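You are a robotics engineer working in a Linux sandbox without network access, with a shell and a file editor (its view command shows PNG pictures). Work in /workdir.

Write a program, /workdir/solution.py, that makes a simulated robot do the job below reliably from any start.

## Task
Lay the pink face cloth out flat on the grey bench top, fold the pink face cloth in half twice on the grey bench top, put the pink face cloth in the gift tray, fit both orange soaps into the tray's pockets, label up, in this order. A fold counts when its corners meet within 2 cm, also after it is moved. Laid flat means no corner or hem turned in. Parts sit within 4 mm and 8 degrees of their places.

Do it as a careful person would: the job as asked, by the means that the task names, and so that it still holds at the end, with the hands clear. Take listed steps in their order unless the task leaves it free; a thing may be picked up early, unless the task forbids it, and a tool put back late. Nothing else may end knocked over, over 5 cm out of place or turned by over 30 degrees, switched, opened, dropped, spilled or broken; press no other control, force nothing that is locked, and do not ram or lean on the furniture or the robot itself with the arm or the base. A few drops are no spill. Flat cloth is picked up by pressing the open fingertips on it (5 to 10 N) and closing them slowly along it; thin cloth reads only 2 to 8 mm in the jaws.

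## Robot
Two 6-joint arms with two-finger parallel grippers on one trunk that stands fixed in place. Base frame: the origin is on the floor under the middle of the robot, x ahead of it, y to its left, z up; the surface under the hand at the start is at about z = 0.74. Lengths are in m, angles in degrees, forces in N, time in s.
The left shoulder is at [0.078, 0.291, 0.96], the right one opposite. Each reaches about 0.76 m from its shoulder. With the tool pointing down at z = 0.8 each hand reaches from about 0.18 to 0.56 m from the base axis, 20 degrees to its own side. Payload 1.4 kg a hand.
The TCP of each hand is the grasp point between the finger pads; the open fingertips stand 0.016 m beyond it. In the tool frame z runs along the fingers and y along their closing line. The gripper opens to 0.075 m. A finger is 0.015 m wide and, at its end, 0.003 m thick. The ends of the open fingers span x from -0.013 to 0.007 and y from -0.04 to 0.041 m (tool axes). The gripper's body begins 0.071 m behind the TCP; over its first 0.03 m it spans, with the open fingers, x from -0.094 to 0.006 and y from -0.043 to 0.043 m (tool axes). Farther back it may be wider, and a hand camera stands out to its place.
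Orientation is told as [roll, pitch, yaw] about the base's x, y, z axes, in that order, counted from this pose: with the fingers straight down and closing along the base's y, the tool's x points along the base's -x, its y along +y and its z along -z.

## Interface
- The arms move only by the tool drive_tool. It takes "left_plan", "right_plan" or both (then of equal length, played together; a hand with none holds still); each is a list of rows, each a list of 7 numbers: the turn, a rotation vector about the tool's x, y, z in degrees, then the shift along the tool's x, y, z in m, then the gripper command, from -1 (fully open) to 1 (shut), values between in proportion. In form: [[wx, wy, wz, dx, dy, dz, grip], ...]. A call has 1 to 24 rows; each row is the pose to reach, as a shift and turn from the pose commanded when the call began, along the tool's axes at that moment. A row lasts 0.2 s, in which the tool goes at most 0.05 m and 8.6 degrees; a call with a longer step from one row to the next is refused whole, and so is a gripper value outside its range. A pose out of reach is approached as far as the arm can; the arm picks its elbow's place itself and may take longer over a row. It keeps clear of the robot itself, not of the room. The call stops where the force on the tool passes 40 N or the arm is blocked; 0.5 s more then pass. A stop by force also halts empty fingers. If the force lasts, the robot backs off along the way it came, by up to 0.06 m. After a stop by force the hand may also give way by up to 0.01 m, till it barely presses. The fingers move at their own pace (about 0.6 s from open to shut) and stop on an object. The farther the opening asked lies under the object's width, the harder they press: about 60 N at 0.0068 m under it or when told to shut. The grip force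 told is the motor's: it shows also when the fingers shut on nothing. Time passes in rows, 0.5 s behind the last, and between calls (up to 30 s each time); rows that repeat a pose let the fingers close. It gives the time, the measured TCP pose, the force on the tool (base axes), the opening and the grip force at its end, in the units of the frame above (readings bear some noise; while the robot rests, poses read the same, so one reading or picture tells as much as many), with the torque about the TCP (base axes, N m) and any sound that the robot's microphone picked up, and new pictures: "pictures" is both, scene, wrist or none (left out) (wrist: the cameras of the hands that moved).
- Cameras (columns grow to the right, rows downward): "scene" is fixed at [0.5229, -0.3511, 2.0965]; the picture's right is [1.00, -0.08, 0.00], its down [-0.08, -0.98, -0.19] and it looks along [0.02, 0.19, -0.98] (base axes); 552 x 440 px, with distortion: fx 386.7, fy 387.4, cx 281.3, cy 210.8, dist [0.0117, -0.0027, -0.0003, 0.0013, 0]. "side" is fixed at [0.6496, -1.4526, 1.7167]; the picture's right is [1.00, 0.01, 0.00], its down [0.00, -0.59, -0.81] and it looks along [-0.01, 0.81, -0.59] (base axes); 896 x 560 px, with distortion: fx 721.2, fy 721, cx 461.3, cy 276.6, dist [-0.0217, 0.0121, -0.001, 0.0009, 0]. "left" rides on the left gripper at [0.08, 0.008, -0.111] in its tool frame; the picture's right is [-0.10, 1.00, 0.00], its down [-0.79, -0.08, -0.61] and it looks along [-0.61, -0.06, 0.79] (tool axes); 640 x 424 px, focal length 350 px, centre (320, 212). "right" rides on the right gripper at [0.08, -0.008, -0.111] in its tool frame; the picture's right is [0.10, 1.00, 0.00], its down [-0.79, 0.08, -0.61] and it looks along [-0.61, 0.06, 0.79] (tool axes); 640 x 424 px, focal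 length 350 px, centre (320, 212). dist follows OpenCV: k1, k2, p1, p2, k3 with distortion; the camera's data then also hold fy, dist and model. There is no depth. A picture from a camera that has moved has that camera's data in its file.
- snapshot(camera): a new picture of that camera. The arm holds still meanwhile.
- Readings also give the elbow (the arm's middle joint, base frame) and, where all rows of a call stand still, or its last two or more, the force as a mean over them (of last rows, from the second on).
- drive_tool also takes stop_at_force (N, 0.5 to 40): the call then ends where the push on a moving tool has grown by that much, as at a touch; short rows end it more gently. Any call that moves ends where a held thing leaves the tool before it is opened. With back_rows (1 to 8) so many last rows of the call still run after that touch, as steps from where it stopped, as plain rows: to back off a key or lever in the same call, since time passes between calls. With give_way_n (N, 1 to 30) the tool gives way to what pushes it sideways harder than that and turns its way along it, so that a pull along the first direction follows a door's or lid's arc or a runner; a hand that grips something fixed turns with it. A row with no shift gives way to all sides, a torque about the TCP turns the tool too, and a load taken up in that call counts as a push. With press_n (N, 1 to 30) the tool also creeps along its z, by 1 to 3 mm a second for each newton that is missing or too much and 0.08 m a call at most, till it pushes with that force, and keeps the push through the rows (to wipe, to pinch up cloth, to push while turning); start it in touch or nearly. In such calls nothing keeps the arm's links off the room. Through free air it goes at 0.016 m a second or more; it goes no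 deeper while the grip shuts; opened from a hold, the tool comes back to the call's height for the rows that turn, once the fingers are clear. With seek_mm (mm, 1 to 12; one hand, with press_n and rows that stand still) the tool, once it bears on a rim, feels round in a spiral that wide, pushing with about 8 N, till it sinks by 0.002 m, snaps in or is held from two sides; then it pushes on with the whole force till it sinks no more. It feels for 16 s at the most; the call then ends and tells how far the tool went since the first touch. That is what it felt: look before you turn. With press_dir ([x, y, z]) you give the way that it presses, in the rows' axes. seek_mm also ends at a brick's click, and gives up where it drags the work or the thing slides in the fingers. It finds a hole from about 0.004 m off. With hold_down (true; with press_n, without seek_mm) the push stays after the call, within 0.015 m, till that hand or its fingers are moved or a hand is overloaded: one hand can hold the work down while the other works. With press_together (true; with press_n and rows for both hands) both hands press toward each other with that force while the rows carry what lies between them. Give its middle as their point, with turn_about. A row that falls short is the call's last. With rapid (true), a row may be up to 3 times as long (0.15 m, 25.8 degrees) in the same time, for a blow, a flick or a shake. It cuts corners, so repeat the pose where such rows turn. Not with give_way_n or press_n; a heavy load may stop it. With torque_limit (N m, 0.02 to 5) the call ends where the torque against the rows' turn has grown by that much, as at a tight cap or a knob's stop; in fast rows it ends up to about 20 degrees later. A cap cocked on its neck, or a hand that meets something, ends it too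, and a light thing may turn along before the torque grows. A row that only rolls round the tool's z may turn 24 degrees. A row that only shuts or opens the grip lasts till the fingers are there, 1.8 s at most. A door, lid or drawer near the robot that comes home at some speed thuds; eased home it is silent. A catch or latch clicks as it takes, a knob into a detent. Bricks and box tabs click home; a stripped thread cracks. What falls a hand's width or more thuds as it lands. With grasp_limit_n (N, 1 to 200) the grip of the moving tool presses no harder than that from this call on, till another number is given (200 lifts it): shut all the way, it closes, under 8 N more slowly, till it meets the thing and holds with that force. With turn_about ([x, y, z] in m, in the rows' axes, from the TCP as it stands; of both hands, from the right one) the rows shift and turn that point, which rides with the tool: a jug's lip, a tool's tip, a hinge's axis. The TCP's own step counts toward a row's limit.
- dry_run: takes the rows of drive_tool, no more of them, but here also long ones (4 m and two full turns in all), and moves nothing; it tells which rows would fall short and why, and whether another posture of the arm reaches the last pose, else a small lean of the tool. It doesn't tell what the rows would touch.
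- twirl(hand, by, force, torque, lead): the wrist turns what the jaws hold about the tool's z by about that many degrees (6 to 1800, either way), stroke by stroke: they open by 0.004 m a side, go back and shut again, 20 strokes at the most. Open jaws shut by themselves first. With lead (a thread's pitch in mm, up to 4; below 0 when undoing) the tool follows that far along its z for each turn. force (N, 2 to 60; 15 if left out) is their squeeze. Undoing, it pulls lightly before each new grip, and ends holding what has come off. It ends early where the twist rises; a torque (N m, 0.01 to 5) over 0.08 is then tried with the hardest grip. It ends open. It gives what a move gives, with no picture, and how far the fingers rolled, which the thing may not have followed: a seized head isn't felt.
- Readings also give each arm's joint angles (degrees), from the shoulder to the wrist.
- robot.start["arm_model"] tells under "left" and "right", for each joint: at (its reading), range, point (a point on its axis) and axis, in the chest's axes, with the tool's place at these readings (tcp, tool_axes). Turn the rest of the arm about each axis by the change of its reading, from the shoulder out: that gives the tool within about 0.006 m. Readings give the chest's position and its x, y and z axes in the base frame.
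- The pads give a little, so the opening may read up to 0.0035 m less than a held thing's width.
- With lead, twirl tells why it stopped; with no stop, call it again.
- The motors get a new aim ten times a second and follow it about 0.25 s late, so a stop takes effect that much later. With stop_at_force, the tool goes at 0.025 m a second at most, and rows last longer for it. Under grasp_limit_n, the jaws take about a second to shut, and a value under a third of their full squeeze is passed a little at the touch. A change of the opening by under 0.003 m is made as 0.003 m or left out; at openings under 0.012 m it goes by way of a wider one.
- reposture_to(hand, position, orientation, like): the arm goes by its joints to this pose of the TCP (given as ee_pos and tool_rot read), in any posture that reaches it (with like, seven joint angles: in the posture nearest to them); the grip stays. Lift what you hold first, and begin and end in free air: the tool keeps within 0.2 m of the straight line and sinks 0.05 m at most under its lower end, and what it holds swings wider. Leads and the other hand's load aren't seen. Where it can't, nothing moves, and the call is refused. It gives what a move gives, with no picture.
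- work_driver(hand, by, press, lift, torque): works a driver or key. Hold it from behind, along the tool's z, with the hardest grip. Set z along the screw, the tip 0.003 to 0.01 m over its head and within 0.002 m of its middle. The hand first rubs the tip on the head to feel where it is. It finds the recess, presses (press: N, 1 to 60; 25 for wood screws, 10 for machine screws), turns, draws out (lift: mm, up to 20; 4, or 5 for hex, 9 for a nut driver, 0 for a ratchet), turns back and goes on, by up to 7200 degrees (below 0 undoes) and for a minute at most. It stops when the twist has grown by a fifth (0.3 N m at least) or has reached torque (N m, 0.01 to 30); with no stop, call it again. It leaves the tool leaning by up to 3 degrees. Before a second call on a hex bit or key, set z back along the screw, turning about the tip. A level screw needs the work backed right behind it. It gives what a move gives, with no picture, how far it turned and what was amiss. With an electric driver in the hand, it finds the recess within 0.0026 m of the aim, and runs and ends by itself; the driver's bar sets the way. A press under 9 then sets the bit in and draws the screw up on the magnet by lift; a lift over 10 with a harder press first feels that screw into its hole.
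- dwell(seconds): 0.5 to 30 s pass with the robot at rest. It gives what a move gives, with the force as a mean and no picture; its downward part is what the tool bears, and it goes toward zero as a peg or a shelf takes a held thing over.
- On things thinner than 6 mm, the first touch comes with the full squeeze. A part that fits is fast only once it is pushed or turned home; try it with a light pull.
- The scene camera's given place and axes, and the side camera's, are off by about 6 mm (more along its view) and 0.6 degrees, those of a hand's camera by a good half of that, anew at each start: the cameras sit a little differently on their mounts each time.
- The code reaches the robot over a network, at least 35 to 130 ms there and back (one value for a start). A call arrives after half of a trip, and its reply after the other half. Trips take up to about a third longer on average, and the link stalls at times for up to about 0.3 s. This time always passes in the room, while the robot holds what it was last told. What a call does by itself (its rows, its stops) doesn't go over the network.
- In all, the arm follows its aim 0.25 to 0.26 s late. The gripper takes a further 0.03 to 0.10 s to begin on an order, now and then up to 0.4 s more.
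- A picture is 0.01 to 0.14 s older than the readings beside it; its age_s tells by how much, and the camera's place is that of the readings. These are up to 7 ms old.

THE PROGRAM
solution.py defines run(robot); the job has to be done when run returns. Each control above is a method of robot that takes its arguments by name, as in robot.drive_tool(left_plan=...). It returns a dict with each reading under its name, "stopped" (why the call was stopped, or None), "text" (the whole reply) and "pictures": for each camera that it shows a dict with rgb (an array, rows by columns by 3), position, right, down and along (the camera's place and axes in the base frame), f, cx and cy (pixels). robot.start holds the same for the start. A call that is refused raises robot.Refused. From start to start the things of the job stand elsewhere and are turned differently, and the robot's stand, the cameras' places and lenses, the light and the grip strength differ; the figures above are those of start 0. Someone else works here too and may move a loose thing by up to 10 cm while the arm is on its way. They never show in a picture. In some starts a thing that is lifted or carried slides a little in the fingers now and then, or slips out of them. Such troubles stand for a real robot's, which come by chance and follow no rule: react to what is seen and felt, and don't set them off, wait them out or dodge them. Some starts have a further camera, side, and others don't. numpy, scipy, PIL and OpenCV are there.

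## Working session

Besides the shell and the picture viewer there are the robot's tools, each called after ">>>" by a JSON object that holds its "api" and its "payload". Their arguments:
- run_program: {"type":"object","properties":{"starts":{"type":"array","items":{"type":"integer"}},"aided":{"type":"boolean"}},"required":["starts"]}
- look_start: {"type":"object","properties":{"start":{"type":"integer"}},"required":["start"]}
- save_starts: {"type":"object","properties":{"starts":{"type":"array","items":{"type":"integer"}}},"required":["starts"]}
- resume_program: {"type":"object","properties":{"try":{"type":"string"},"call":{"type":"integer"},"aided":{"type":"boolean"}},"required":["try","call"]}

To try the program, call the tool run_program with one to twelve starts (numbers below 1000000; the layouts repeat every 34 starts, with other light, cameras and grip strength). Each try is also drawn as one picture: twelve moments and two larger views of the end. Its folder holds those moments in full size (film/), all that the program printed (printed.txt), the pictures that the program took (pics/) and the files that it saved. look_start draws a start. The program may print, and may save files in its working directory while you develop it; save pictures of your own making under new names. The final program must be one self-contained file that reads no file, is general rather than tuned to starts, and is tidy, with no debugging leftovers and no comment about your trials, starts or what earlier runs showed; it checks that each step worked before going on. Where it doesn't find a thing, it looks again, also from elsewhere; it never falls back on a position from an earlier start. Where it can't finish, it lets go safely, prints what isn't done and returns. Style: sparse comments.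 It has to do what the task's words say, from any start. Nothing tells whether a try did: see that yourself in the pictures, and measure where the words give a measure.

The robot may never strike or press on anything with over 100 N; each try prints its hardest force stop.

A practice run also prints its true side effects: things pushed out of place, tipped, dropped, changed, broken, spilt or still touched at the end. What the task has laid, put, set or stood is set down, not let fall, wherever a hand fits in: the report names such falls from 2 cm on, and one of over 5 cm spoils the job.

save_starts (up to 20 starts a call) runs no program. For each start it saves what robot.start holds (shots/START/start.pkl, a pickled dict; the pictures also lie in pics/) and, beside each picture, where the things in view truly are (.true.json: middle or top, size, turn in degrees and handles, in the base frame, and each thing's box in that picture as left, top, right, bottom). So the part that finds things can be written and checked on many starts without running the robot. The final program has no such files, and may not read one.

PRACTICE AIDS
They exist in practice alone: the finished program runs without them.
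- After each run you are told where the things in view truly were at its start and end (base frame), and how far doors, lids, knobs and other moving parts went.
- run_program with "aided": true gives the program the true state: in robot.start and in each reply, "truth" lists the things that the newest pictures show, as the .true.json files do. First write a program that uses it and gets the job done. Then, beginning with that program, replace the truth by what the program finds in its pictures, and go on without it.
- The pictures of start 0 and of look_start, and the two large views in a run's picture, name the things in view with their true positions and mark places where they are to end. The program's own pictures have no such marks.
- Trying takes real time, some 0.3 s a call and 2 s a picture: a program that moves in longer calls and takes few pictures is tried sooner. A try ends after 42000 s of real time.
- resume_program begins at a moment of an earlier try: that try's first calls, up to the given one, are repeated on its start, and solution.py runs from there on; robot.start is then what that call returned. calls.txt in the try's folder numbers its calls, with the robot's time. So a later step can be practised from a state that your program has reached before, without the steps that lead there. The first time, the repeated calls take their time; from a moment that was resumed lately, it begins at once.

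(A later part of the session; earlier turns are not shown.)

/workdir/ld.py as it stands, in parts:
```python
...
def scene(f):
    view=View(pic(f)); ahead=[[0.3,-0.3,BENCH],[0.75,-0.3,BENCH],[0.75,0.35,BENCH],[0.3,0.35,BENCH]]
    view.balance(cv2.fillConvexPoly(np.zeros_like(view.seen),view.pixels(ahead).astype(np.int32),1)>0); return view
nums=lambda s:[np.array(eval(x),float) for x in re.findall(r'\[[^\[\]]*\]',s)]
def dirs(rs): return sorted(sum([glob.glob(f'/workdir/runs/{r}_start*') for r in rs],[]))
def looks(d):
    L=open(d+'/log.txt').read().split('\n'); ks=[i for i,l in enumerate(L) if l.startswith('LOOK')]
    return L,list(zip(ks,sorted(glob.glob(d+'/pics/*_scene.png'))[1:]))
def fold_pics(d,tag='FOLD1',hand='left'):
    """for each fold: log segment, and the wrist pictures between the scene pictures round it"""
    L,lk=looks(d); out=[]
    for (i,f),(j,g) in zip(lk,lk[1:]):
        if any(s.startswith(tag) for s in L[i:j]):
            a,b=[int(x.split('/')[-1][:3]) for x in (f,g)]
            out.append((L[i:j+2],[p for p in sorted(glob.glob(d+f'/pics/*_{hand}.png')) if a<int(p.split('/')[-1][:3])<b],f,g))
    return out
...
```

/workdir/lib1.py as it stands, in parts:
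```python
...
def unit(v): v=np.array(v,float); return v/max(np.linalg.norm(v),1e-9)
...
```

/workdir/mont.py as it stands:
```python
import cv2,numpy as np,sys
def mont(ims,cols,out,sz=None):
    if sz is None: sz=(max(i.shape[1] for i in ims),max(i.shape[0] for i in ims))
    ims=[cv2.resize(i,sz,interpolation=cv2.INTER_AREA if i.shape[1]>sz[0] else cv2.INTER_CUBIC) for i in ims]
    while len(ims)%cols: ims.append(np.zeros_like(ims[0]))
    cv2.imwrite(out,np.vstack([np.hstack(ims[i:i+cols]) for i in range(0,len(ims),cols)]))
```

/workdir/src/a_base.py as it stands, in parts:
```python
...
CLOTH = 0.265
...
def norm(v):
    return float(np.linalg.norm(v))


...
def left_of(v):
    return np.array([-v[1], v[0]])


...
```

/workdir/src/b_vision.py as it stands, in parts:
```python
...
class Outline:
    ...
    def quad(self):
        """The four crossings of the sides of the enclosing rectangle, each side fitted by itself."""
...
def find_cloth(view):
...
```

```bash
cd /workdir; cat src/f_soap.py; cat r10.py; cat mc.py
```

```text
# ---------------------------------------------------------------- the soaps

def seat_of(tray, pocket, flip=0, lift=0.0):
    """The pose of a soap in a pocket, or `lift` above that."""
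    return carried(tray, (POCKETS[pocket] + UP * (SOAP[2] - POCKET_DEPTH + lift), rz(math.radians(90 + flip))))


def hand_for(soap, held):
    """The hand's pose that puts a soap, `held` so in its frame, at a pose."""
    R = soap[1] @ held[1].T
    return soap[0] - R @ held[0], R


def misfit(soap, tray, pocket):
    """How a soap lies off its seat: the shift in the tray's axes, the yaw and the tilt."""
    p, R = within(seat_of(tray, pocket), soap)
    return p, wrap(bearing(R[:, 0]), 180), math.degrees(math.acos(min(R[2, 2], 1)))


class Soaps:
    def __init__(self, rig):
        self.rig = rig
        self.seated = set()

    def is_placed(self, soap, tray):
        return any(norm(misfit(soap, tray, k)[0][:2]) < 0.04 for k in self.seated)

    def survey(self):
        tray = self.rig.search(find_tray, 'the tray')
        soaps = self.rig.search(lambda view: [s for s in find_soaps(view) if not self.is_placed(s, tray)], 'a soap')
        log('SURVEY', NOW[0], tray[0], round(bearing(tray[1][:, 0])), [s[0] for s in soaps], DBG); DBG.clear()  #DEV
        return tray, soaps

    def plan(self, soap, tray):
        """Hand, hold, pocket and flip with which the hand reaches both the soap and its seat."""
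        def strain(hand, p, R):
            out = np.r_[unit(p[:2] - base_of(hand)[:2]), 0]
            if not reaches(hand, p, R):
                return math.inf
            return 5 * sum(not reaches(hand, p + k * out + z * UP, R)
                           for k, z in ((-0.01, -0.01), (-0.025, 0), (0.015, 0.02), (0.03, 0.04)))

        plans = []
        for hand, yaw, pitch in itertools.product(HANDS, (90, -90, 0, 180), range(-36, 41, 4)):
            R = tool(yaw, pitch)
            held = within((-TIP * R[:, 2] + 0.009 * abs(R[2, 0]) * UP, R), (np.zeros(3), np.eye(3)))
            cost = 0.6 * abs(pitch) + 6 * (yaw % 180 == 0) + strain(hand, *hand_for(soap, held))
            for pocket, flip in itertools.product({0, 1} - self.seated, (0, 180)) if cost < math.inf else ():
                plans.append((cost + strain(hand, *hand_for(seat_of(tray, pocket, flip), held)),
                              hand, held, pocket, flip))
        plans = [p for p in plans if p[0] < math.inf]
        return min(plans, key=lambda p: p[0])[1:] if plans else None

    def reach(self, hand, soap, held, lift=0.0):
        p, R = hand_for(soap, held)
        end = tips(p, R)
        return leaning(hand, end[:2], end[2] - BENCH + lift, R)

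    def bring(self, hand, pose, step=0.012, within=0.001):
        """Go to a pose with care and take a picture there."""
        done = self.rig.move({hand: [(*pose, None)]}, step=step, hold=1)
        self.rig.settle([hand], within, 3)
        self.rig.stay([hand], pictures='wrist')
        dev_show(self.rig, hand, 'bring')  #DEV
        return done

    def look_for(self, hand, soap, tray):
        """The soap nearest to where one is expected, as the hand's camera sees it, or None."""
        view, xy = self.rig.hand_view(hand), soap[0][:2]
        rough = sorted(find_soaps(view, xy - 0.17, xy + 0.17, soap[0][2]), key=lambda s: norm(s[0] - soap[0]))
        for guess in rough + [soap]:
            found = sight_soap(view, guess)
            log('  soap', guess[0], DBG, None if found is None else dev_pose(found)); DBG.clear()  #DEV
            if found is not None and not self.is_placed(found, tray):
                flip = 180 * (found[1][:, 0] @ soap[1][:, 0] < 0)
                return found[0], found[1] @ rz(math.radians(flip))
        return None

    def take(self, hand, soap, held, tray):
        """Grip a soap and lift it; returns how it then lies in the hand and where it lay, or None."""
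        rig = self.rig
        size = 2 * abs(held[1][1]) @ SOAP
        rig.travel({hand: self.reach(hand, soap, held, 0.11)}, size + 0.018,
                   then={hand: [(*self.reach(hand, soap, held, 0.075), None)]}, hold=1, pictures='wrist')
        for look in range(4):
            seen = self.look_for(hand, soap, tray)
            if seen is None:
                return None
            soap, moved = seen, norm(seen[0] - soap[0])
            if look and moved < 0.008:
                break
            self.bring(hand, self.reach(hand, soap, held, 0.06 if moved > 0.06 else 0.026), 0.02, 0.002)
        self.bring(hand, self.reach(hand, soap, held), 0.008, 0.002)
        log('  at soap', dev_pose(within(rig.pose(hand), sight_soap(rig.hand_view(hand), soap) or soap)), 'want', dev_pose(held), DBG); DBG.clear()  #DEV
        rig.grip([hand], 0.0, hold=3, grasp_limit_n=20)
        dev_show(rig, hand, 'grip')  #DEV
        if abs(rig.width(hand) - size) > 0.006:
            return None
        rig.move({hand: [(*self.reach(hand, soap, held, 0.056), None)]}, step=0.014, hold=1, pictures='wrist')
        held = self.in_hand(hand, rig.hand_view(hand), held)
        return held and (held, soap)

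    def in_hand(self, hand, view, held):
        """How the soap now lies in the hand; None if it is gone."""
        if self.rig.width(hand) < 0.03:
            return None
        pose = self.rig.pose(hand)
        seen = sight_soap(view, carried(pose, held), 0.005)
        log('  held', None if seen is None else dev_pose(within(pose, seen)), DBG); DBG.clear()  #DEV
        return held if seen is None else within(pose, seen)

    def take_stock(self, hand, held, tray):
        """How the soap lies in the hand and where the tray is, by the last picture; None if either is lost."""
        view = self.rig.hand_view(hand)
        held = self.in_hand(hand, view, held)
        if held is None:
            return None
        view.hide(points_of(carried(self.rig.pose(hand), held), CUBE * (SOAP + 0.001)))
        tray = sight_tray(view, tray)
        log('  tray', None if tray is None else dev_pose(tray), DBG); DBG.clear()  #DEV
        return tray and (held, tray)

    def set_in(self, hand, held, tray, pocket, flip):
        """Steer the held soap over the pocket by sight and circle it in; returns the tray's pose, or None."""
        rig = self.rig

        def at(xy, height):
            p, R = seat_of(tray, pocket, flip, POCKET_DEPTH + height)
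            return self.reach(hand, (p + np.r_[xy, 0], R), held)

        if not rig.travel({hand: at((0, 0), 0.037)}, hold=1, pictures='wrist'):
            return None
        looks, pushes, pushed = 0, 0, False
        while pushes < 6 and looks < 8:
            stock = self.take_stock(hand, held, tray)
            if stock is None:
                return None
            held, tray = stock
            soap = carried(rig.pose(hand), held)
            off, yaw, tilt = misfit(soap, tray, pocket)
            log(f'  MISFIT {off * 1000} {yaw:.1f} {tilt:.1f} | {dev_misfit()}')  #DEV
            bias = 0.002 * bool(pushes) * heading(120 * pushes)
            looks += 1
            if pushed and off[2] < POCKET_DEPTH - 0.0028 and abs(off[:2]).max() < 0.0035:
                rig.grip([hand], rig.width(hand) + 0.009, hold=2)
                rig.move({hand: [(*self.reach(hand, soap, held, 0.035), None)]}, step=0.01, hold=1, pictures='wrist')
                return tray
            if pushed:
                rig.move({hand: [(*at(bias, 0.012), None)]}, step=0.01)
                looks, pushes, pushed = 0, pushes + 1, False
            elif (off[2] < POCKET_DEPTH + 0.01 and abs(yaw) < 2 + 0.5 * looks
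                  and norm(soap[0][:2] - seat_of(tray, pocket)[0][:2] - bias) < 0.001 + 0.0004 * looks):
                radii = np.array([0, 2, 3, 4, 4, 5, 5, 6, 6, 7, 7, 7, 6, 5, 4, 2, 0]) / 1000
                rig.move({hand: [(*at(bias + r * heading(51 * k), -0.003 - 0.0005 * k), None)
                                 for k, r in enumerate(radii)]}, step=0.007, hold=1, pictures='wrist')
                dev_show(rig, hand, 'lower')  #DEV
                looks, pushed = 0, True
                continue
            self.bring(hand, at(bias, 0.02 if norm(off[:2]) > 0.015 else 0.006))
        return None

    def put_back(self, hand, held, soap):
        rig = self.rig
        rig.rise([hand], 0.09)
        rig.travel({hand: self.reach(hand, soap, held, 0.05)})
        rig.move({hand: [(*self.reach(hand, soap, held, -0.002), None)]}, step=0.01, hold=1)
        rig.grip([hand], rig.width(hand) + 0.015, hold=2)

    def is_seated(self, hand, tray, pocket):
        view = self.rig.hand_view(hand)
        soap, tray = sight_soap(view, seat_of(tray, pocket), 0.004), sight_tray(view, tray)
        if soap is None or tray is None:
            log('  SEATED?', DBG); DBG.clear()  #DEV
            return False
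        off, yaw, tilt = misfit(soap, tray, pocket)
        log(f'  SEATED {off * 1000} {yaw:.1f} {tilt:.1f} | {dev_misfit()}', DBG); DBG.clear()  #DEV
        return abs(off[:2]).max() < 0.004 and off[2] < 0.0025 and abs(yaw) < 6 and tilt < 10

    def move_one(self, soap, tray, hand, held, pocket, flip):
        log('PLAN', hand, dev_pose(held), pocket, flip)  #DEV
        taken = self.take(hand, soap, held, tray)
        if taken:
            tray = self.set_in(hand, taken[0], tray, pocket, flip)
            if tray and self.is_seated(hand, tray, pocket):
                self.seated.add(pocket)
            elif self.rig.width(hand) > 0.03 and self.rig.squeeze(hand) > 3:
                self.put_back(hand, *taken)

    def fill(self):
        for _ in range(8):
            tray, soaps = self.survey()
            for soap in soaps:
                plan = self.plan(soap, tray)
                if plan:
                    self.move_one(soap, tray, *plan)
                    break
            if len(self.seated) == 2:
                return
        raise Failed(f'{2 - len(self.seated)} of the soaps not seated')
from ld import *
def extent(view,tip,u,out,z,ways=(1,-1)):
    """edges of the pink along u, in lanes counted inward from the side edge"""
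    patch=Patch(view,tip[:2]-0.17,tip[:2]+0.17,0.0007,BENCH+z); m=patch.pink()
    m=cv2.morphologyEx(m,cv2.MORPH_CLOSE,np.ones((5,5),np.uint8))
    c=max(cv2.findContours(m,cv2.RETR_EXTERNAL,cv2.CHAIN_APPROX_NONE)[0],key=cv2.contourArea)[:,0]
    P=(patch.place(c)-tip[:2])@np.array([u,out]).T
    res=[]
    for s in ways:
        near=P[abs(P[:,1]-0.015)<0.05]; ext=(s*near[:,0]).max(); end=near[s*near[:,0]>ext-0.02]; side=end[:,1].max()
        lane=end[(end[:,1]<side-0.008)&(end[:,1]>side-0.03)]
        res.append((np.median(lane[:,0]) if len(lane) else np.nan,side))
    return res
R=[]
for d in dirs(sys.argv[1:]):
    for h in HANDS:
        seg,ps,f0,f1=fold_pics(d,'FOLD1',h)[0]
        if 'B-A' not in seg[-1]: continue
        s=nums(seg[-1]); g,o=s[1 if h=='left' else 0]
        if abs(g)>40: continue
        oc0=np.array(eval(seg[0].split('oc=')[1]))[:,:2]; k=np.argsort(oc0[:,0]); u=unit(oc0[k[2:]].mean(0)-oc0[k[:2]].mean(0)); out=SIGN[h]*left_of(u)
        lev=float([x for x in seg if x.strip().startswith('gauge '+h[0])][-1].split('level=')[1])/1000-0.0015
        mount=mount_of(ps[:3],h,0.048); row=[h=='left',g,o]
        for p in ps[-3:]:
            v,pp,RR=wrist(p,h,0.004,mount); tip=tips(pp,RR)
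            far,fs=extent(v,tip,u,out,lev+0.005,(1,))[0]; cr,cs=extent(v,tip,u,out,lev+0.011,(-1,))[0]
            row+=[far*1000,cr*1000,(far-cr)*1000]
        q=find_cloth(scene(f1)).quad(); q=np.roll(q,-int(np.argmin((q+np.roll(q,-1,0))[:,0])),0)
        w=((q[3]-q[0]) if h=='left' else (q[2]-q[1]))@u*1000; row+=[w-max(g,0)]
        R.append(row); print(d[-12:],h[0],np.array(row[1:]).round())
R=np.array(R,float); np.save('v/r10.npy',R)
for h in (1,0):
    X=R[R[:,0]==h]; print('mean',np.nanmean(X,0)); print('std',np.nanstd(X,0))
    for k in (8,11,12): y=X[:,1]+2*X[:,k]; print(k,np.nanmean(y),np.nanstd(y),np.polyfit(X[:,k],X[:,1],1),np.corrcoef(X[:,k],X[:,1])[0,1])
import numpy as np,itertools
rg=np.random.default_rng(0); N=40000
def sim(so=4,sm=7,sd=6,sa=5.3,sc=4.3,ssa=6,ssc=5,si=3,o0=-10,creep=21,mu=0,m0=0):
    n=lambda s:rg.normal(0,s,N)
    o=o0+n(so); m=m0+n(sm); d=-1.6*(o-o0)+n(sd); gl,gr=m+d/2,m-d/2
    B=np.c_[o+n(2),-gr]; CD=np.c_[-(creep+n(3))-(o+n(2)),-gl+n(3)]
    D=np.c_[B[:,0]-o0+mu+n(sa),-np.maximum(gr,0)+np.maximum(gl,0)+n(sc)]; C=D+CD
    A=np.c_[n(ssa),n(ssc)]; P=[A]+[X+np.c_[n(si),n(si)] for X in (B,C,D)]
    dist=lambda i,j:np.linalg.norm(P[i]-P[j],axis=1)
    al=np.max([dist(i,j) for i,j in itertools.combinations(range(4),2)],0); ad=np.max([dist(i,(i+1)%4) for i in range(4)],0)
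    M=np.mean(P,0); me=np.max([np.linalg.norm(p-M,axis=1) for p in P],0)
    return f'all {np.mean(al<20):.2f} adj {np.mean(ad<20):.2f} mean {np.mean(me<20):.2f} median {np.median(al):.1f}'
print('now',sim())
print('no stow',sim(ssa=0,ssc=0,si=0))
print('fold1',sim(so=2.5,sm=3.5,sd=5))
print('stow',sim(ssa=3.5,ssc=3.5,si=2.5))
print('fold1+stow',sim(so=2.5,sm=3.5,sd=5,ssa=3.5,ssc=3.5,si=2.5))
print('all',sim(so=2.5,sm=3.5,sd=5,ssa=3.5,ssc=3.5,si=2.5,sa=3.5,sc=3.5))
print('nocreep',sim(o0=0,creep=0))
print('nocreep+fold1',sim(o0=0,creep=0,so=2.5,sm=3.5,sd=5))
print('nocreep all',sim(o0=0,creep=0,so=2.5,sm=3.5,sd=5,ssa=3.5,ssc=3.5,si=2.5,sa=3.5,sc=3.5))
print('halfcreep all',sim(o0=-5,creep=10,so=2.5,sm=3.5,sd=5,ssa=3.5,ssc=3.5,si=2.5,sa=3.5,sc=3.5))
for m0 in(-6,-3,3,6): print(m0,sim(m0=m0))
```

```bash
cd /workdir; python3 mc.py; cat ld.py; for d in runs/04[1-5]_*; do echo $d $(grep -E "^ST (fold1|fold2|stow)" $d/log.txt | sed -E 's/ z .*//; s/^ST //' | tr '\n' '|'); done
```

```text
now all 0.41 adj 0.55 mean 0.96 median 21.4
no stow all 0.61 adj 0.78 mean 0.99 median 18.7
fold1 all 0.54 adj 0.70 mean 0.99 median 19.5
stow all 0.48 adj 0.64 mean 0.98 median 20.2
fold1+stow all 0.64 adj 0.82 mean 1.00 median 18.3
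all all 0.72 adj 0.84 mean 1.00 median 17.4
nocreep all 0.67 adj 0.74 mean 0.99 median 17.2
nocreep+fold1 all 0.82 adj 0.87 mean 1.00 median 14.9
nocreep all all 0.95 adj 0.97 mean 1.00 median 12.2
halfcreep all all 0.92 adj 0.95 mean 1.00 median 13.6
-6 all 0.34 adj 0.48 mean 0.94 median 22.5
-3 all 0.39 adj 0.53 mean 0.96 median 21.6
3 all 0.40 adj 0.54 mean 0.96 median 21.5
6 all 0.35 adj 0.49 mean 0.95 median 22.3
import re,glob,sys,json,numpy as np,cv2
G={}
exec(''.join(open(f'/workdir/src/{n}.py').read() for n in ('a_base','b_vision','c_rig','d_things','e_cloth')),G); G['log']=lambda *a:None
globals().update({k:v for k,v in G.items() if not k.startswith('__')})
np.set_printoptions(precision=2,suppress=True,linewidth=200)
def pic(f):
    c=json.load(open(f[:-4]+'.json')); c['rgb']=cv2.imread(f)[...,::-1]; return c
def scene(f):
    view=View(pic(f)); ahead=[[0.3,-0.3,BENCH],[0.75,-0.3,BENCH],[0.75,0.35,BENCH],[0.3,0.35,BENCH]]
    view.balance(cv2.fillConvexPoly(np.zeros_like(view.seen),view.pixels(ahead).astype(np.int32),1)>0); return view
nums=lambda s:[np.array(eval(x),float) for x in re.findall(r'\[[^\[\]]*\]',s)]
def dirs(rs): return sorted(sum([glob.glob(f'/workdir/runs/{r}_start*') for r in rs],[]))
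def looks(d):
    L=open(d+'/log.txt').read().split('\n'); ks=[i for i,l in enumerate(L) if l.startswith('LOOK')]
    return L,list(zip(ks,sorted(glob.glob(d+'/pics/*_scene.png'))[1:]))
def fold_pics(d,tag='FOLD1',hand='left'):
    """for each fold: log segment, and the wrist pictures between the scene pictures round it"""
    L,lk=looks(d); out=[]
    for (i,f),(j,g) in zip(lk,lk[1:]):
        if any(s.startswith(tag) for s in L[i:j]):
            a,b=[int(x.split('/')[-1][:3]) for x in (f,g)]
            out.append((L[i:j+2],[p for p in sorted(glob.glob(d+f'/pics/*_{hand}.png')) if a<int(p.split('/')[-1][:3])<b],f,g))
    return out
def hand_pose(c,hand):
    g=SIGN[hand]; A=np.array([[-0.10*g,1,0],[-.79,-.08*g,-.61],[-.61,-.06*g,.79]]); u,_,vt=np.linalg.svd(A); A=u@vt
    R=View(c).axes.T@A
    return np.array(c['position'])-R@[0.08,0.008*g,-0.111],R
def wrist(f,hand,width,mount=np.zeros(3)):
    c=pic(f); p,R=hand_pose(c,hand); v=View(c); v.at=v.at+R@mount; v.hide_gripper(p,R,width); v.balance(); return v,p,R
def mount_of(fs,hand,width):
    ms=[]
    for f in fs:
        c=pic(f); m=View(c).mount_error(*hand_pose(c,hand),width)
        if m is not None: ms.append(m)
    return np.median(ms,0) if ms else np.zeros(3)
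runs/041_start1
runs/041_start10 fold1 B-A[-5, -12] C-D[1, -12]|fold2 B[-10, 4] C[-16, 8] D[0, 19] max=19|stow B[-9, -1] C[-17, -1] D[-5, 8] max=17|stow B[-8, -1] C[-16, -1] D[-2, 4] max=16|stow B[-25, -10] C[-38, -10] D[-30, -9] max=39|stow B[-25, -13] C[-41, -16] D[-27, -19] max=44|stow B[-24, -13] C[-40, -19] D[-14, -25] max=44|
runs/041_start12 fold1 B-A[-14, -11] C-D[0, -12]|fold2 B-A[-13, 10] C-D[-8, -2]|fold2 B-A[-14, 10] C-D[-6, -5]|fold2 B-A[-13, 9] C-D[-6, -5]|fold2 B[-9, 12] C[-11, 1] D[2, 10] max=16|stow B[-8, 13] C[-10, -1] D[2, 2] max=15|
runs/041_start19 fold1 B-A[-12, -14] C-D[-5, -15]|fold2 B-A[-14, 11] C-D[-11, 2]|fold2 B[-12, 12] C[-19, 20] D[-8, 21] max=28|stow B[-13, 9] C[-18, 9] D[-4, 8] max=20|stow B[-9, 4] C[-17, 6] D[-3, 6] max=18|stow B[-15, -16] C[-30, -2] D[-23, -15] max=30|stow B[-16, -6] C[-32, 6] D[-28, -5] max=33|stow B[-25, -8] C[-44, 4] D[-35, -14] max=44|
runs/041_start2 fold1 B-A[3, -7] C-D[14, -12]|fold2 B[-7, -4] C[-18, 8] D[-5, 18] max=22|stow B[-27, -4] C[-36, 2] D[-30, 15] max=36|stow B[-22, 0] C[-33, 1] D[-28, 6] max=33|stow B[-21, -5] C[-36, 1] D[-35, 6] max=36|
runs/041_start22 fold1 B-A[-7, -9] C-D[-3, -14]|fold2 B[-9, 5] C[-17, 7] D[-9, 12] max=18|stow B[-36, 7] C[-50, 7] D[-45, 12] max=51|stow B[-36, 7] C[-51, 4] D[-44, 5] max=51|stow B[-35, 7] C[-52, -1] D[-47, -3] max=52|
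runs/041_start26 fold1 B-A[9, -3] C-D[2, -7]|fold2 B[-3, -10] C[-11, 1] D[3, 3] max=14|stow B[-3, -12] C[-13, -5] D[1, -4] max=14|stow B[-9, -11] C[-20, -2] D[-8, -4] max=20|stow B[-9, -12] C[-18, -1] D[-11, -4] max=18|stow B[-7, -10] C[-20, -4] D[-11, -9] max=20|
runs/041_start29 fold1 B-A[4, -8] C-D[-2, -9]|fold2 B[-8, -6] C[-11, -2] D[7, -4] max=18|stow B[-5, -3] C[-31, 12] D[-16, 5] max=33|stow B[-15, 1] C[-25, 20] D[-12, 9] max=32|stow B[-16, 4] C[-25, 23] D[-13, 11] max=34|
runs/041_start3
runs/041_start4 fold1 B-A[-10, -5] C-D[-14, -7]|fold2 B[-4, 9] C[-10, 17] D[3, 7] max=20|stow B[-5, 3] C[-10, 11] D[5, -3] max=21|stow B[-4, -2] C[-10, 5] D[8, -7] max=22|stow B[-18, 3] C[-26, 13] D[-16, -3] max=29|stow B[-18, 3] C[-28, 14] D[-19, -3] max=31|stow B[-19, 6] C[-31, 15] D[-22, -2] max=34|
runs/041_start5 fold1 B-A[-12, -5] C-D[-25, -9]|fold2 B[-5, 12] C[-10, 26] D[9, 9] max=28|stow B[-5, 7] C[-10, 22] D[9, 2] max=28|stow B[-7, 11] C[-12, 25] D[2, 1] max=28|stow B[-7, 8] C[-12, 22] D[0, -4] max=29|stow B[-9, 9] C[-13, 22] D[1, -5] max=30|
runs/041_start9 fold1 B-A[6, -9] C-D[16, -17]|fold2 B-A[-9, -6] C-D[-11, -13]|fold2 B[-8, -7] C[-15, 4] D[-1, 18] max=26|stow B[-9, -10] C[-18, -3] D[-4, 7] max=18|stow B[13, -35] C[-2, -31] D[7, -22] max=37|stow B[-7, -24] C[-23, -23] D[-14, -15] max=33|stow B[-7, -16] C[-21, -15] D[-12, -10] max=26|
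runs/042_start9
runs/044_start10 fold1 B-A[3, -6] C-D[2, -10]|fold2 B[-6, -2] C[-14, -4] D[-1, 2] max=15|stow B[-14, -9] C[-20, -9] D[-9, -11] max=22|stow B[-12, -10] C[-21, -6] D[-15, -8] max=22|stow B[-115, -71] C[-122, -70] D[-109, -76] max=141|
runs/044_start19 fold1 B-A[-4, -6] C-D[-2, -8]|fold2 B[-4, 3] C[-21, -1] D[-8, -7] max=21|stow B[11, 9] C[-13, 1] D[-1, -2] max=25|stow B[-69, 26] C[-96, 25] D[-84, 14] max=99|
runs/044_start2 fold1 B-A[11, -12] C-D[11, -13]|fold2 B[-11, -11] C[-7, -29] D[-10, 1] max=30|stow B[-19, -4] C[-17, -24] D[-19, 6] max=30|stow B[-112, -9] C[-100, -33] D[-111, -9] max=112|
runs/044_start29 fold1 B-A[11, -11] C-D[5, -9]|fold2 B[-10, -13] C[-10, -16] D[1, -8] max=19|stow B[-11, -7] C[-10, -11] D[5, -6] max=16|stow B[-14, -3] C[-11, -7] D[5, -2] max=19|stow B[-17, -1] C[-15, -4] D[-5, -3] max=17|
runs/044_start36 fold1 B-A[7, -11] C-D[17, -11]|fold2 B-A[-7, -11] C-D[-4, -18]|fold2 B[-6, -11] C[-12, -10] D[3, 5] max=21|stow B[-6, -12] C[-14, -10] D[0, -1] max=17|stow B[-9, -14] C[-13, -14] D[-2, -6] max=19|
runs/044_start38 fold1 B-A[12, -7] C-D[8, -8]|fold2 B[-7, -13] C[-11, -3] D[4, 1] max=18|stow B[-11, -15] C[-17, -3] D[1, -3] max=19|stow B[-9, -10] C[-18, 4] D[-4, 3] max=18|stow B[-13, -9] C[-19, 3] D[-5, -1] max=19|stow B[-110, -109] C[-107, -101] D[-90, -118] max=155|
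runs/044_start39 fold1 B-A[-58, -6] C-D[-72, -18]|fold2 B[-15, 45] C[-21, 66] D[7, 10] max=69|stow B[-6, 39] C[-11, 63] D[7, 3] max=64|stow B[12, 28] C[7, 58] D[21, -4] max=64|stow B[-45, 3] C[-49, 27] D[-55, -13] max=57|
runs/044_start4 fold1 B-A[1, -7] C-D[3, -8]|fold2 B[-7, -3] C[-8, -3] D[4, -1] max=12|stow B[-12, -9] C[-17, -10] D[-4, -9] max=20|stow B[-10, -4] C[-15, 2] D[-1, 0] max=15|stow B[-23, -28] C[-22, -32] D[-5, -35] max=38|
runs/044_start44 fold1 B-A[-4, -11] C-D[-1, -9]|fold2 B[-8, 3] C[-10, -2] D[1, 0] max=11|stow B[-5, -4] C[-6, -10] D[8, -8] max=14|stow B[-9, 1] C[-4, -6] D[13, -7] max=23|stow B[-15, -7] C[-7, -15] D[4, -19] max=22|
runs/044_start5 fold1 B-A[16, 0] C-D[8, 0]|fold2 B[3, -16] C[0, -17] D[21, -3] max=25|stow B[-5, -18] C[-5, -21] D[13, -17] max=22|stow B[-10, -7] C[-11, -5] D[8, -6] max=18|
runs/044_start53 fold1 B-A[-3, -7] C-D[-1, -7]|fold2 B[-6, 1] C[-13, 3] D[1, -1] max=15|stow B[-13, -4] C[-21, -4] D[-7, -11] max=21|stow B[-17, -6] C[-23, -4] D[-12, -14] max=23|stow B[-8, 2] C[-16, 1] D[-7, -12] max=17|
runs/044_start63 fold1 B-A[13, -4] C-D[10, -6]|fold2 B[-4, -14] C[-8, -10] D[6, 0] max=17|stow B[-8, -10] C[-15, -7] D[1, 1] max=18|stow B[3, -24] C[0, -21] D[16, -19] max=25|stow B[-11, -15] C[-10, -16] D[8, -19] max=21|
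runs/045_start68 fold1 B-A[9, -9] C-D[5, -10]|fold2 B-A[-9, -10] C-D[-8, -7]|fold2 B[-9, -9] C[-6, -15] D[9, -10] max=18|stow B[-12, -4] C[-5, -15] D[8, -17] max=24|
runs/045_start69 fold1 B-A[-3, -12] C-D[3, -11]|fold2 B[-11, 2] C[-10, 2] D[5, 0] max=16|stow B[-6, 1] C[-12, 6] D[5, 0] max=18|
runs/045_start71 fold1 B-A[8, -2] C-D[0, -3]|fold2 B[-1, -8] C[-15, -13] D[2, -8] max=20|stow B[-53, -64] C[-74, -65] D[-59, -63] max=98|
runs/045_start75 fold1 B-A[-2, -15] C-D[13, -16]|fold2 B[-15, 2] C[-17, -10] D[-9, 7] max=20|stow B[-8, -8] C[-23, -13] D[-15, -5] max=27|
runs/045_start77 fold1 B-A[-7, -16] C-D[-3, -9]|fold2 B[-12, 6] C[-23, -8] D[-13, -6] max=24|stow B[-16, 25] C[-37, 19] D[-33, 20] max=41|
runs/045_start80 fold1 B-A[4, -5] C-D[-16, -6]|fold2 B[-6, -4] C[-5, -20] D[6, -19] max=21|stow B[-11, -2] C[-11, -20] D[0, -21] max=23|
runs/045_start82 fold1 B-A[0, -15] C-D[13, -13]|fold2 B[-14, -3] C[-14, -4] D[-7, 9] max=15|stow B[-5, -12] C[-21, -13] D[-18, -6] max=25|
runs/045_start83 fold1 B-A[6, -5] C-D[-9, -10]|fold2 B[-6, -4] C[-8, 2] D[7, -7] max=17|stow B[-11, -13] C[-18, -6] D[-5, -20] max=21|
runs/045_start84 fold1 B-A[9, 2] C-D[-4, -1]|fold2 B[-1, -11] C[-14, -16] D[4, -13] max=21|stow B[6, -13] C[-12, -15] D[2, -19] max=19|
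runs/045_start92 fold1 B-A[-12, -7] C-D[-9, -11]|fold2 B[-5, 10] C[-12, -4] D[-1, -14] max=24|stow B[-8, 2] C[-18, -9] D[-1, -25] max=28|
runs/045_start94 fold1 B-A[19, 7] C-D[8, -7]|fold2 B[3, -20] C[-6, -23] D[8, -20] max=24|stow B[-21, -13] C[-27, -18] D[-11, -23] max=33|
runs/045_start99 fold1 B-A[13, -8] C-D[22, -7]|fold2 B[-8, -11] C[-14, -19] D[3, 5] max=29|stow B[-17, -13] C[-29, -19] D[-14, -8] max=34|
```

```bash
cd /workdir; cat > r11.py <<'E'
from ld import *
import itertools
R=[]
for d in dirs(sys.argv[1:]):
    L,lk=looks(d); w1=None
    for (i,f) in lk:
        nxt=L[i+1]
        if nxt.startswith('LOOK'): continue
        if nxt.startswith('ST fold1') and 'B-A' in nxt:
            s=nums(nxt)
            try:
                q=find_cloth(scene(f)).quad(); q=np.roll(q,-int(np.argmin((q+np.roll(q,-1,0))[:,0])),0)
            except Exception: continue
            u=unit(q[2]+q[3]-q[0]-q[1]); v=left_of(u)
            w1=[(q[3]-q[0])@u*1000,(q[2]-q[1])@u*1000,(q[0]-q[1])@v*1000,(q[3]-q[2])@v*1000]; g=[s[1][0],s[0][0],s[1][1],s[0][1]]
            print(d[-12:],'F1',np.round(w1),g)
        if nxt.startswith('ST fold2') and 'B[' in nxt and w1:
            s=nums(nxt); P=np.array([[0,0],*s[:3]])
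            o=find_cloth(scene(f)); q=o.quad(); q=np.roll(q,-int(np.argmin((q+np.roll(q,-1,0))[:,0])),0)
            u=unit(q[2]+q[3]-q[0]-q[1]); v=left_of(u)
            w=[(q[3]-q[0])@u*1000,(q[2]-q[1])@u*1000,(q[0]-q[1])@v*1000,(q[3]-q[2])@v*1000]
            mx=max(norm(a-b) for a in P for b in P)
            print(d[-12:],'   F2',np.round(w),round(o.area/CLOTH**2,3),P[1:].tolist(),np.ptp(P,axis=0),round(mx))
            R.append([*w1,*g,*w,o.area/CLOTH**2,*P[1:].ravel(),mx])
np.save('v/r11.npy',R)
E
python3 r11.py 041 044 045
```

```text
/044_start10 F1 [133. 133. 274. 272.] [np.float64(2.0), np.float64(3.0), np.float64(-10.0), np.float64(-6.0)]
/044_start10    F2 [134. 136. 137. 148.] 0.271 [[-6.0, -2.0], [-14.0, -4.0], [-1.0, 2.0]] [14.  6.] 15
/044_start19 F1 [135. 134. 271. 271.] [np.float64(-2.0), np.float64(-4.0), np.float64(-8.0), np.float64(-6.0)]
/044_start19    F2 [137. 140. 145. 147.] 0.285 [[-4.0, 3.0], [-21.0, -1.0], [-8.0, -7.0]] [21. 10.] 21
s/044_start2 F1 [128. 134. 271. 273.] [np.float64(11.0), np.float64(11.0), np.float64(-13.0), np.float64(-12.0)]
s/044_start2    F2 [135. 158. 137. 137.] 0.281 [[-11.0, -11.0], [-7.0, -29.0], [-10.0, 1.0]] [11. 30.] 30
/044_start29 F1 [127. 137. 277. 277.] [np.float64(5.0), np.float64(11.0), np.float64(-9.0), np.float64(-11.0)]
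/044_start29    F2 [136. 138. 136. 146.] 0.272 [[-10.0, -13.0], [-10.0, -16.0], [1.0, -8.0]] [11. 16.] 19
/044_start36 F1 [139. 134. 272. 279.] [np.float64(17.0), np.float64(7.0), np.float64(-11.0), np.float64(-11.0)]
/044_start36    F2 [134. 137. 135. 143.] 0.265 [[-6.0, -11.0], [-12.0, -10.0], [3.0, 5.0]] [15. 16.] 21
/044_start38 F1 [131. 134. 276. 274.] [np.float64(8.0), np.float64(12.0), np.float64(-8.0), np.float64(-7.0)]
/044_start38    F2 [136. 134. 133. 148.] 0.266 [[-7.0, -13.0], [-11.0, -3.0], [4.0, 1.0]] [15. 14.] 18
/044_start39 F1 [125. 122. 276. 267.] [np.float64(-72.0), np.float64(-58.0), np.float64(-18.0), np.float64(-6.0)]
/044_start39    F2 [125. 124. 135. 142.] 0.243 [[-15.0, 45.0], [-21.0, 66.0], [7.0, 10.0]] [28. 66.] 69
s/044_start4 F1 [132. 132. 274. 264.] [np.float64(3.0), np.float64(1.0), np.float64(-8.0), np.float64(-7.0)]
s/044_start4    F2 [138. 132. 134. 138.] 0.258 [[-7.0, -3.0], [-8.0, -3.0], [4.0, -1.0]] [12.  3.] 12
/044_start44 F1 [129. 137. 270. 277.] [np.float64(-1.0), np.float64(-4.0), np.float64(-9.0), np.float64(-11.0)]
/044_start44    F2 [136. 137. 135. 147.] 0.271 [[-8.0, 3.0], [-10.0, -2.0], [1.0, 0.0]] [11.  5.] 11
s/044_start5 F1 [133. 140. 275. 270.] [np.float64(8.0), np.float64(16.0), np.float64(0.0), np.float64(0.0)]
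s/044_start5    F2 [139. 144. 136. 145.] 0.279 [[3.0, -16.0], [0.0, -17.0], [21.0, -3.0]] [21. 17.] 25
/044_start53 F1 [133. 131. 274. 274.] [np.float64(-1.0), np.float64(-3.0), np.float64(-7.0), np.float64(-7.0)]
/044_start53    F2 [136. 136. 136. 146.] 0.269 [[-6.0, 1.0], [-13.0, 3.0], [1.0, -1.0]] [14.  4.] 15
/044_start63 F1 [134. 136. 275. 275.] [np.float64(10.0), np.float64(13.0), np.float64(-6.0), np.float64(-4.0)]
/044_start63    F2 [137. 137. 137. 146.] 0.272 [[-4.0, -14.0], [-8.0, -10.0], [6.0, 0.0]] [14. 14.] 17
/045_start68 F1 [129. 133. 270. 271.] [np.float64(5.0), np.float64(9.0), np.float64(-10.0), np.float64(-9.0)]
/045_start68    F2 [132. 139. 135. 142.] 0.265 [[-9.0, -9.0], [-6.0, -15.0], [9.0, -10.0]] [18. 15.] 18
/045_start69 F1 [128. 131. 273. 271.] [np.float64(3.0), np.float64(-3.0), np.float64(-11.0), np.float64(-12.0)]
/045_start69    F2 [135. 135. 132. 146.] 0.264 [[-11.0, 2.0], [-10.0, 2.0], [5.0, 0.0]] [16.  2.] 16
/045_start71 F1 [132. 132. 272. 259.] [np.float64(0.0), np.float64(8.0), np.float64(-3.0), np.float64(-2.0)]
/045_start71    F2 [137. 141. 137. 145.] 0.274 [[-1.0, -8.0], [-15.0, -13.0], [2.0, -8.0]] [17. 13.] 20
/045_start75 F1 [132. 131. 274. 276.] [np.float64(13.0), np.float64(-2.0), np.float64(-16.0), np.float64(-15.0)]
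/045_start75    F2 [137. 146. 137. 146.] 0.279 [[-15.0, 2.0], [-17.0, -10.0], [-9.0, 7.0]] [17. 17.] 20
/045_start77 F1 [127. 136. 271. 278.] [np.float64(-3.0), np.float64(-7.0), np.float64(-9.0), np.float64(-16.0)]
/045_start77    F2 [137. 139. 147. 147.] 0.283 [[-12.0, 6.0], [-23.0, -8.0], [-13.0, -6.0]] [23. 14.] 24
/045_start80 F1 [132. 132. 276. 275.] [np.float64(-16.0), np.float64(4.0), np.float64(-6.0), np.float64(-5.0)]
/045_start80    F2 [135. 150. 138. 141.] 0.279 [[-6.0, -4.0], [-5.0, -20.0], [6.0, -19.0]] [12. 20.] 21
/045_start82 F1 [135. 129. 272. 274.] [np.float64(13.0), np.float64(0.0), np.float64(-13.0), np.float64(-15.0)]
/045_start82    F2 [135. 134. 135. 143.] 0.263 [[-14.0, -3.0], [-14.0, -4.0], [-7.0, 9.0]] [14. 13.] 15
/045_start83 F1 [137. 131. 279. 275.] [np.float64(-9.0), np.float64(6.0), np.float64(-10.0), np.float64(-5.0)]
/045_start83    F2 [141. 135. 133. 145.] 0.271 [[-6.0, -4.0], [-8.0, 2.0], [7.0, -7.0]] [15.  9.] 17
/045_start84 F1 [130. 133. 275. 262.] [np.float64(-4.0), np.float64(9.0), np.float64(-1.0), np.float64(2.0)]
/045_start84    F2 [135. 142. 135. 146.] 0.272 [[-1.0, -11.0], [-14.0, -16.0], [4.0, -13.0]] [18. 16.] 21
/045_start92 F1 [134. 136. 273. 266.] [np.float64(-9.0), np.float64(-12.0), np.float64(-11.0), np.float64(-7.0)]
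/045_start92    F2 [140. 147. 140. 144.] 0.284 [[-5.0, 10.0], [-12.0, -4.0], [-1.0, -14.0]] [12. 24.] 24
/045_start94 F1 [133. 135. 278. 262.] [np.float64(8.0), np.float64(19.0), np.float64(-7.0), np.float64(7.0)]
/045_start94    F2 [134. 145. 137. 150.] 0.279 [[3.0, -20.0], [-6.0, -23.0], [8.0, -20.0]] [14. 23.] 24
/045_start99 F1 [141. 137. 275. 274.] [np.float64(22.0), np.float64(13.0), np.float64(-7.0), np.float64(-8.0)]
/045_start99    F2 [143. 146. 137. 149.] 0.289 [[-8.0, -11.0], [-14.0, -19.0], [3.0, 5.0]] [17. 24.] 29
```

```bash
cd /workdir; cat r7.py; cat mm.py; cat lv.py; sed -n '/FOLD2/,/ST fold2/p' runs/045_start69/log.txt | cut -c1-230
```

```text
import re,glob,sys,numpy as np
rows=[]
for d in sorted(sum([glob.glob(f'runs/{x}_start*') for x in sys.argv[1:]],[])):
    L=open(d+'/log.txt').read().split('\n')
    for j,l in enumerate(L):
        if l.startswith('FOLD2'):
            i=min([k for k in range(j,len(L)) if L[k].startswith('ST fold2')]+[len(L)]); seg=L[j:i+1]
            prev=[s for s in L[:j] if s.startswith('ST fold')][-1]
            ga=[s for s in seg if s.strip().startswith('gauge')]; lv=[s for s in seg if 'LEVEL' in s]
            if not lv: continue
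            W=[round(float(re.search(r'w=([\d.]+)',s).group(1))*1000,1) for s in seg if s.strip().startswith(('pinch','regrip','carry'))][:4]
            p=[s for s in seg if s.strip().startswith('pinch')][0]
            rows.append((W[1],d[5:].ljust(12),W,ga[-1].split(' l ')[1],lv[0].split('layers=2')[1],re.search(r'e=.*F=\[[^\]]*\]',p).group(0),prev.split('C-D')[1].split(' A ')[0]))
for r in sorted(rows): print(*r[1:])
import cv2,sys
from mont import mont
ims=[]
for a in sys.argv[2:]:
    run,*ns=a.split(',')
    for n in ns:
        import glob
        f=glob.glob(f'runs/{run}/pics/{n}*.png')[0]; im=cv2.imread(f)
        if 'scene' in f:
            import numpy as np
            h=cv2.cvtColor(im,cv2.COLOR_BGR2LAB)[...,1].astype(int); h=cv2.blur(h.astype(np.float32),(15,15)); y,x=np.unravel_index(h.argmax(),h.shape)
            im=cv2.resize(cv2.getRectSubPix(im,(150,100),(float(x),float(y))),(640,424),interpolation=cv2.INTER_CUBIC)
        elif 'side' not in f: im=im[::-1,::-1].copy()
        cv2.putText(im,run[4:]+' '+n,(3,24),0,0.8,(0,0,255),2); ims.append(im)
mont(ims,int(sys.argv[1]),'v/m0.png',(400,265))
from ld import *
from mont import mont
ims=[]
for a in sys.argv[2:]:
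    d='runs/'+a.replace('_','_start')
    for h in HANDS:
        seg,ps,_,_=fold_pics(d,'FOLD1',h)[0]
        for p in ps[-2:]:
            im=cv2.imread(p)[::-1,::-1].copy(); cv2.putText(im,a[4:]+h[0]+p.split('/')[-1][:3],(3,24),0,0.8,(0,0,255),2); ims.append(im)
mont(ims,int(sys.argv[1]),'v/m0.png',(400,265))
FOLD2
  sight left [2. 0.] [ 2. 11.] 0.94
  sight left [-1. -1.] [ 4. 11.] 0.94
  touch   t=196 l p=[0.404 0.276 0.762] e=[ 0.1  1.4 -1.2] rot=[-14.  -1.   0.] F=[ 1. -1.  6.] w=0.0528 ff=0.1
  touch   t=199 l p=[0.404 0.272 0.76 ] e=[-0.9  0.1  2.2] rot=[-1. -0.  1.] F=[0. 1. 6.] w=0.0528 ff=0.2
  sight left [-6.  1.] [ 3. 10.] 0.88
  gauge l in=1.3 side=-0.8 level=4.2
  LEVEL l layers=2 bench=-0.0 step=4.2 trim=-3.0
  pinch   t=203 l p=[0.401 0.262 0.757] e=[-2.3 10.6  0.9] rot=[-16.  -1.   1.] F=[ 0.  2. 12.] w=0.0078 ff=20.6
  carry   t=204 l p=[0.403 0.252 0.776] e=[-0.5  5.3 -4.3] rot=[-18.  -1.   1.] F=[-1.  1. -4.] w=0.007 ff=17.0
  carry   t=206 l p=[0.415 0.159 0.852] e=[0.7 0.7 1.3] rot=[-1. -0.  0.] F=[-9.  3.  0.] w=0.007 ff=15.9
  carry   t=208 l p=[0.421 0.115 0.857] e=[-1.1  2.1  3.3] rot=[-0.  0.  1.] F=[-10.   5.  -1.] w=0.007 ff=16.7
  sight left [0. 9.] [ 3. 12.] 0.98
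TR lay L tip [422, 79, 100] C [463, 87, 115] D [457, 92, 97] sh [3, 20] | R tip [202, -543, 172] B [477, -15, 15] A [478, -4, 3] sh [1, 21] top 126
  carry   t=210 l p=[0.425 0.084 0.831] e=[-0.8  1.9  4. ] rot=[-0.  0.  1.] F=[-10.   7.  -0.] w=0.007 ff=16.5
  sight left [ 0. -1.] [ 3. 21.] 0.97
TR lay L tip [426, 47, 75] C [466, 55, 90] D [460, 61, 72] sh [3, 19] | R tip [202, -543, 172] B [477, -15, 15] A [479, -5, 3] sh [1, 21] top 101
  carry   t=213 l p=[0.425 0.072 0.815] e=[-1.1  2.4  4.6] rot=[0. 0. 1.] F=[-9.  7.  1.] w=0.007 ff=17.0
  sight left [ 1. -1.] [ 3. 19.] 0.98
TR lay L tip [427, 34, 55] C [468, 43, 69] D [462, 49, 52] sh [4, 18] | R tip [202, -543, 172] B [477, -15, 15] A [479, -5, 3] sh [1, 21] top 83
  carry   t=216 l p=[0.428 0.058 0.778] e=[0.3 0.3 1.3] rot=[-0.  0.  0.] F=[-10.   6.   2.] w=0.007 ff=17.1
  carry   t=217 l p=[0.429 0.058 0.774] e=[ 1.2 -0.4  3.6] rot=[-0. -0.  1.] F=[0. 1. 5.] w=0.007 ff=16.4
  carry   t=220 l p=[0.425 0.044 0.78 ] e=[-2.4  3.2  2.8] rot=[-17.  -1.   1.] F=[-8.  5.  3.] w=0.0519 ff=0.0
  carry   t=221 l p=[0.428 0.041 0.822] e=[ 1.   0.1 -2.5] rot=[-17.  -1.   1.] F=[-0.  1. -3.] w=0.0519 ff=0.1
LOOK t=227/438 area=0.26 angles=[103, 94, 101, 95] open=0.27 top=0.782 oc=[[0.471, 0.039, 0.768], [0.469, 0.024, 0.764], [0.469, 0.023, 0.749], [0.471, 0.034, 0.743]]
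ST fold2 B[-11, 2] C[-10, 2] D[5, 0] max=16 z [3, 9, 24, 28] A [30, -471] top 42 t=227
```

```bash
cd /workdir; cat > lv2.py <<'E'
from ld import *
from mont import mont
ims=[]
for a in sys.argv[2:]:
    d='runs/'+a.replace('_','_start')
    seg,ps,_,_=fold_pics(d,'FOLD2','left')[-1]
    print(a,seg[-1][:70])
    for p in ps[-3:]:
        im=cv2.imread(p)[::-1,::-1].copy(); cv2.putText(im,a[4:]+' '+p.split('/')[-1][:3],(3,24),0,0.8,(0,0,255),2); ims.append(im)
mont(ims,int(sys.argv[1]),'v/m0.png',(480,318))
E
python3 lv2.py 3 045_69 045_92 045_82 045_68
```

```text
045_69 ST fold2 B[-11, 2] C[-10, 2] D[5, 0] max=16 z [3, 9, 24, 28] A [30, -4
045_92 ST fold2 B[-5, 10] C[-12, -4] D[-1, -14] max=24 z [3, 9, 21, 25] A [83
045_82 ST fold2 B[-14, -3] C[-14, -4] D[-7, 9] max=15 z [3, 7, 18, 24] A [23,
045_68 ST fold2 B[-9, -9] C[-6, -15] D[9, -10] max=18 z [3, 9, 19, 26] A [44,
```

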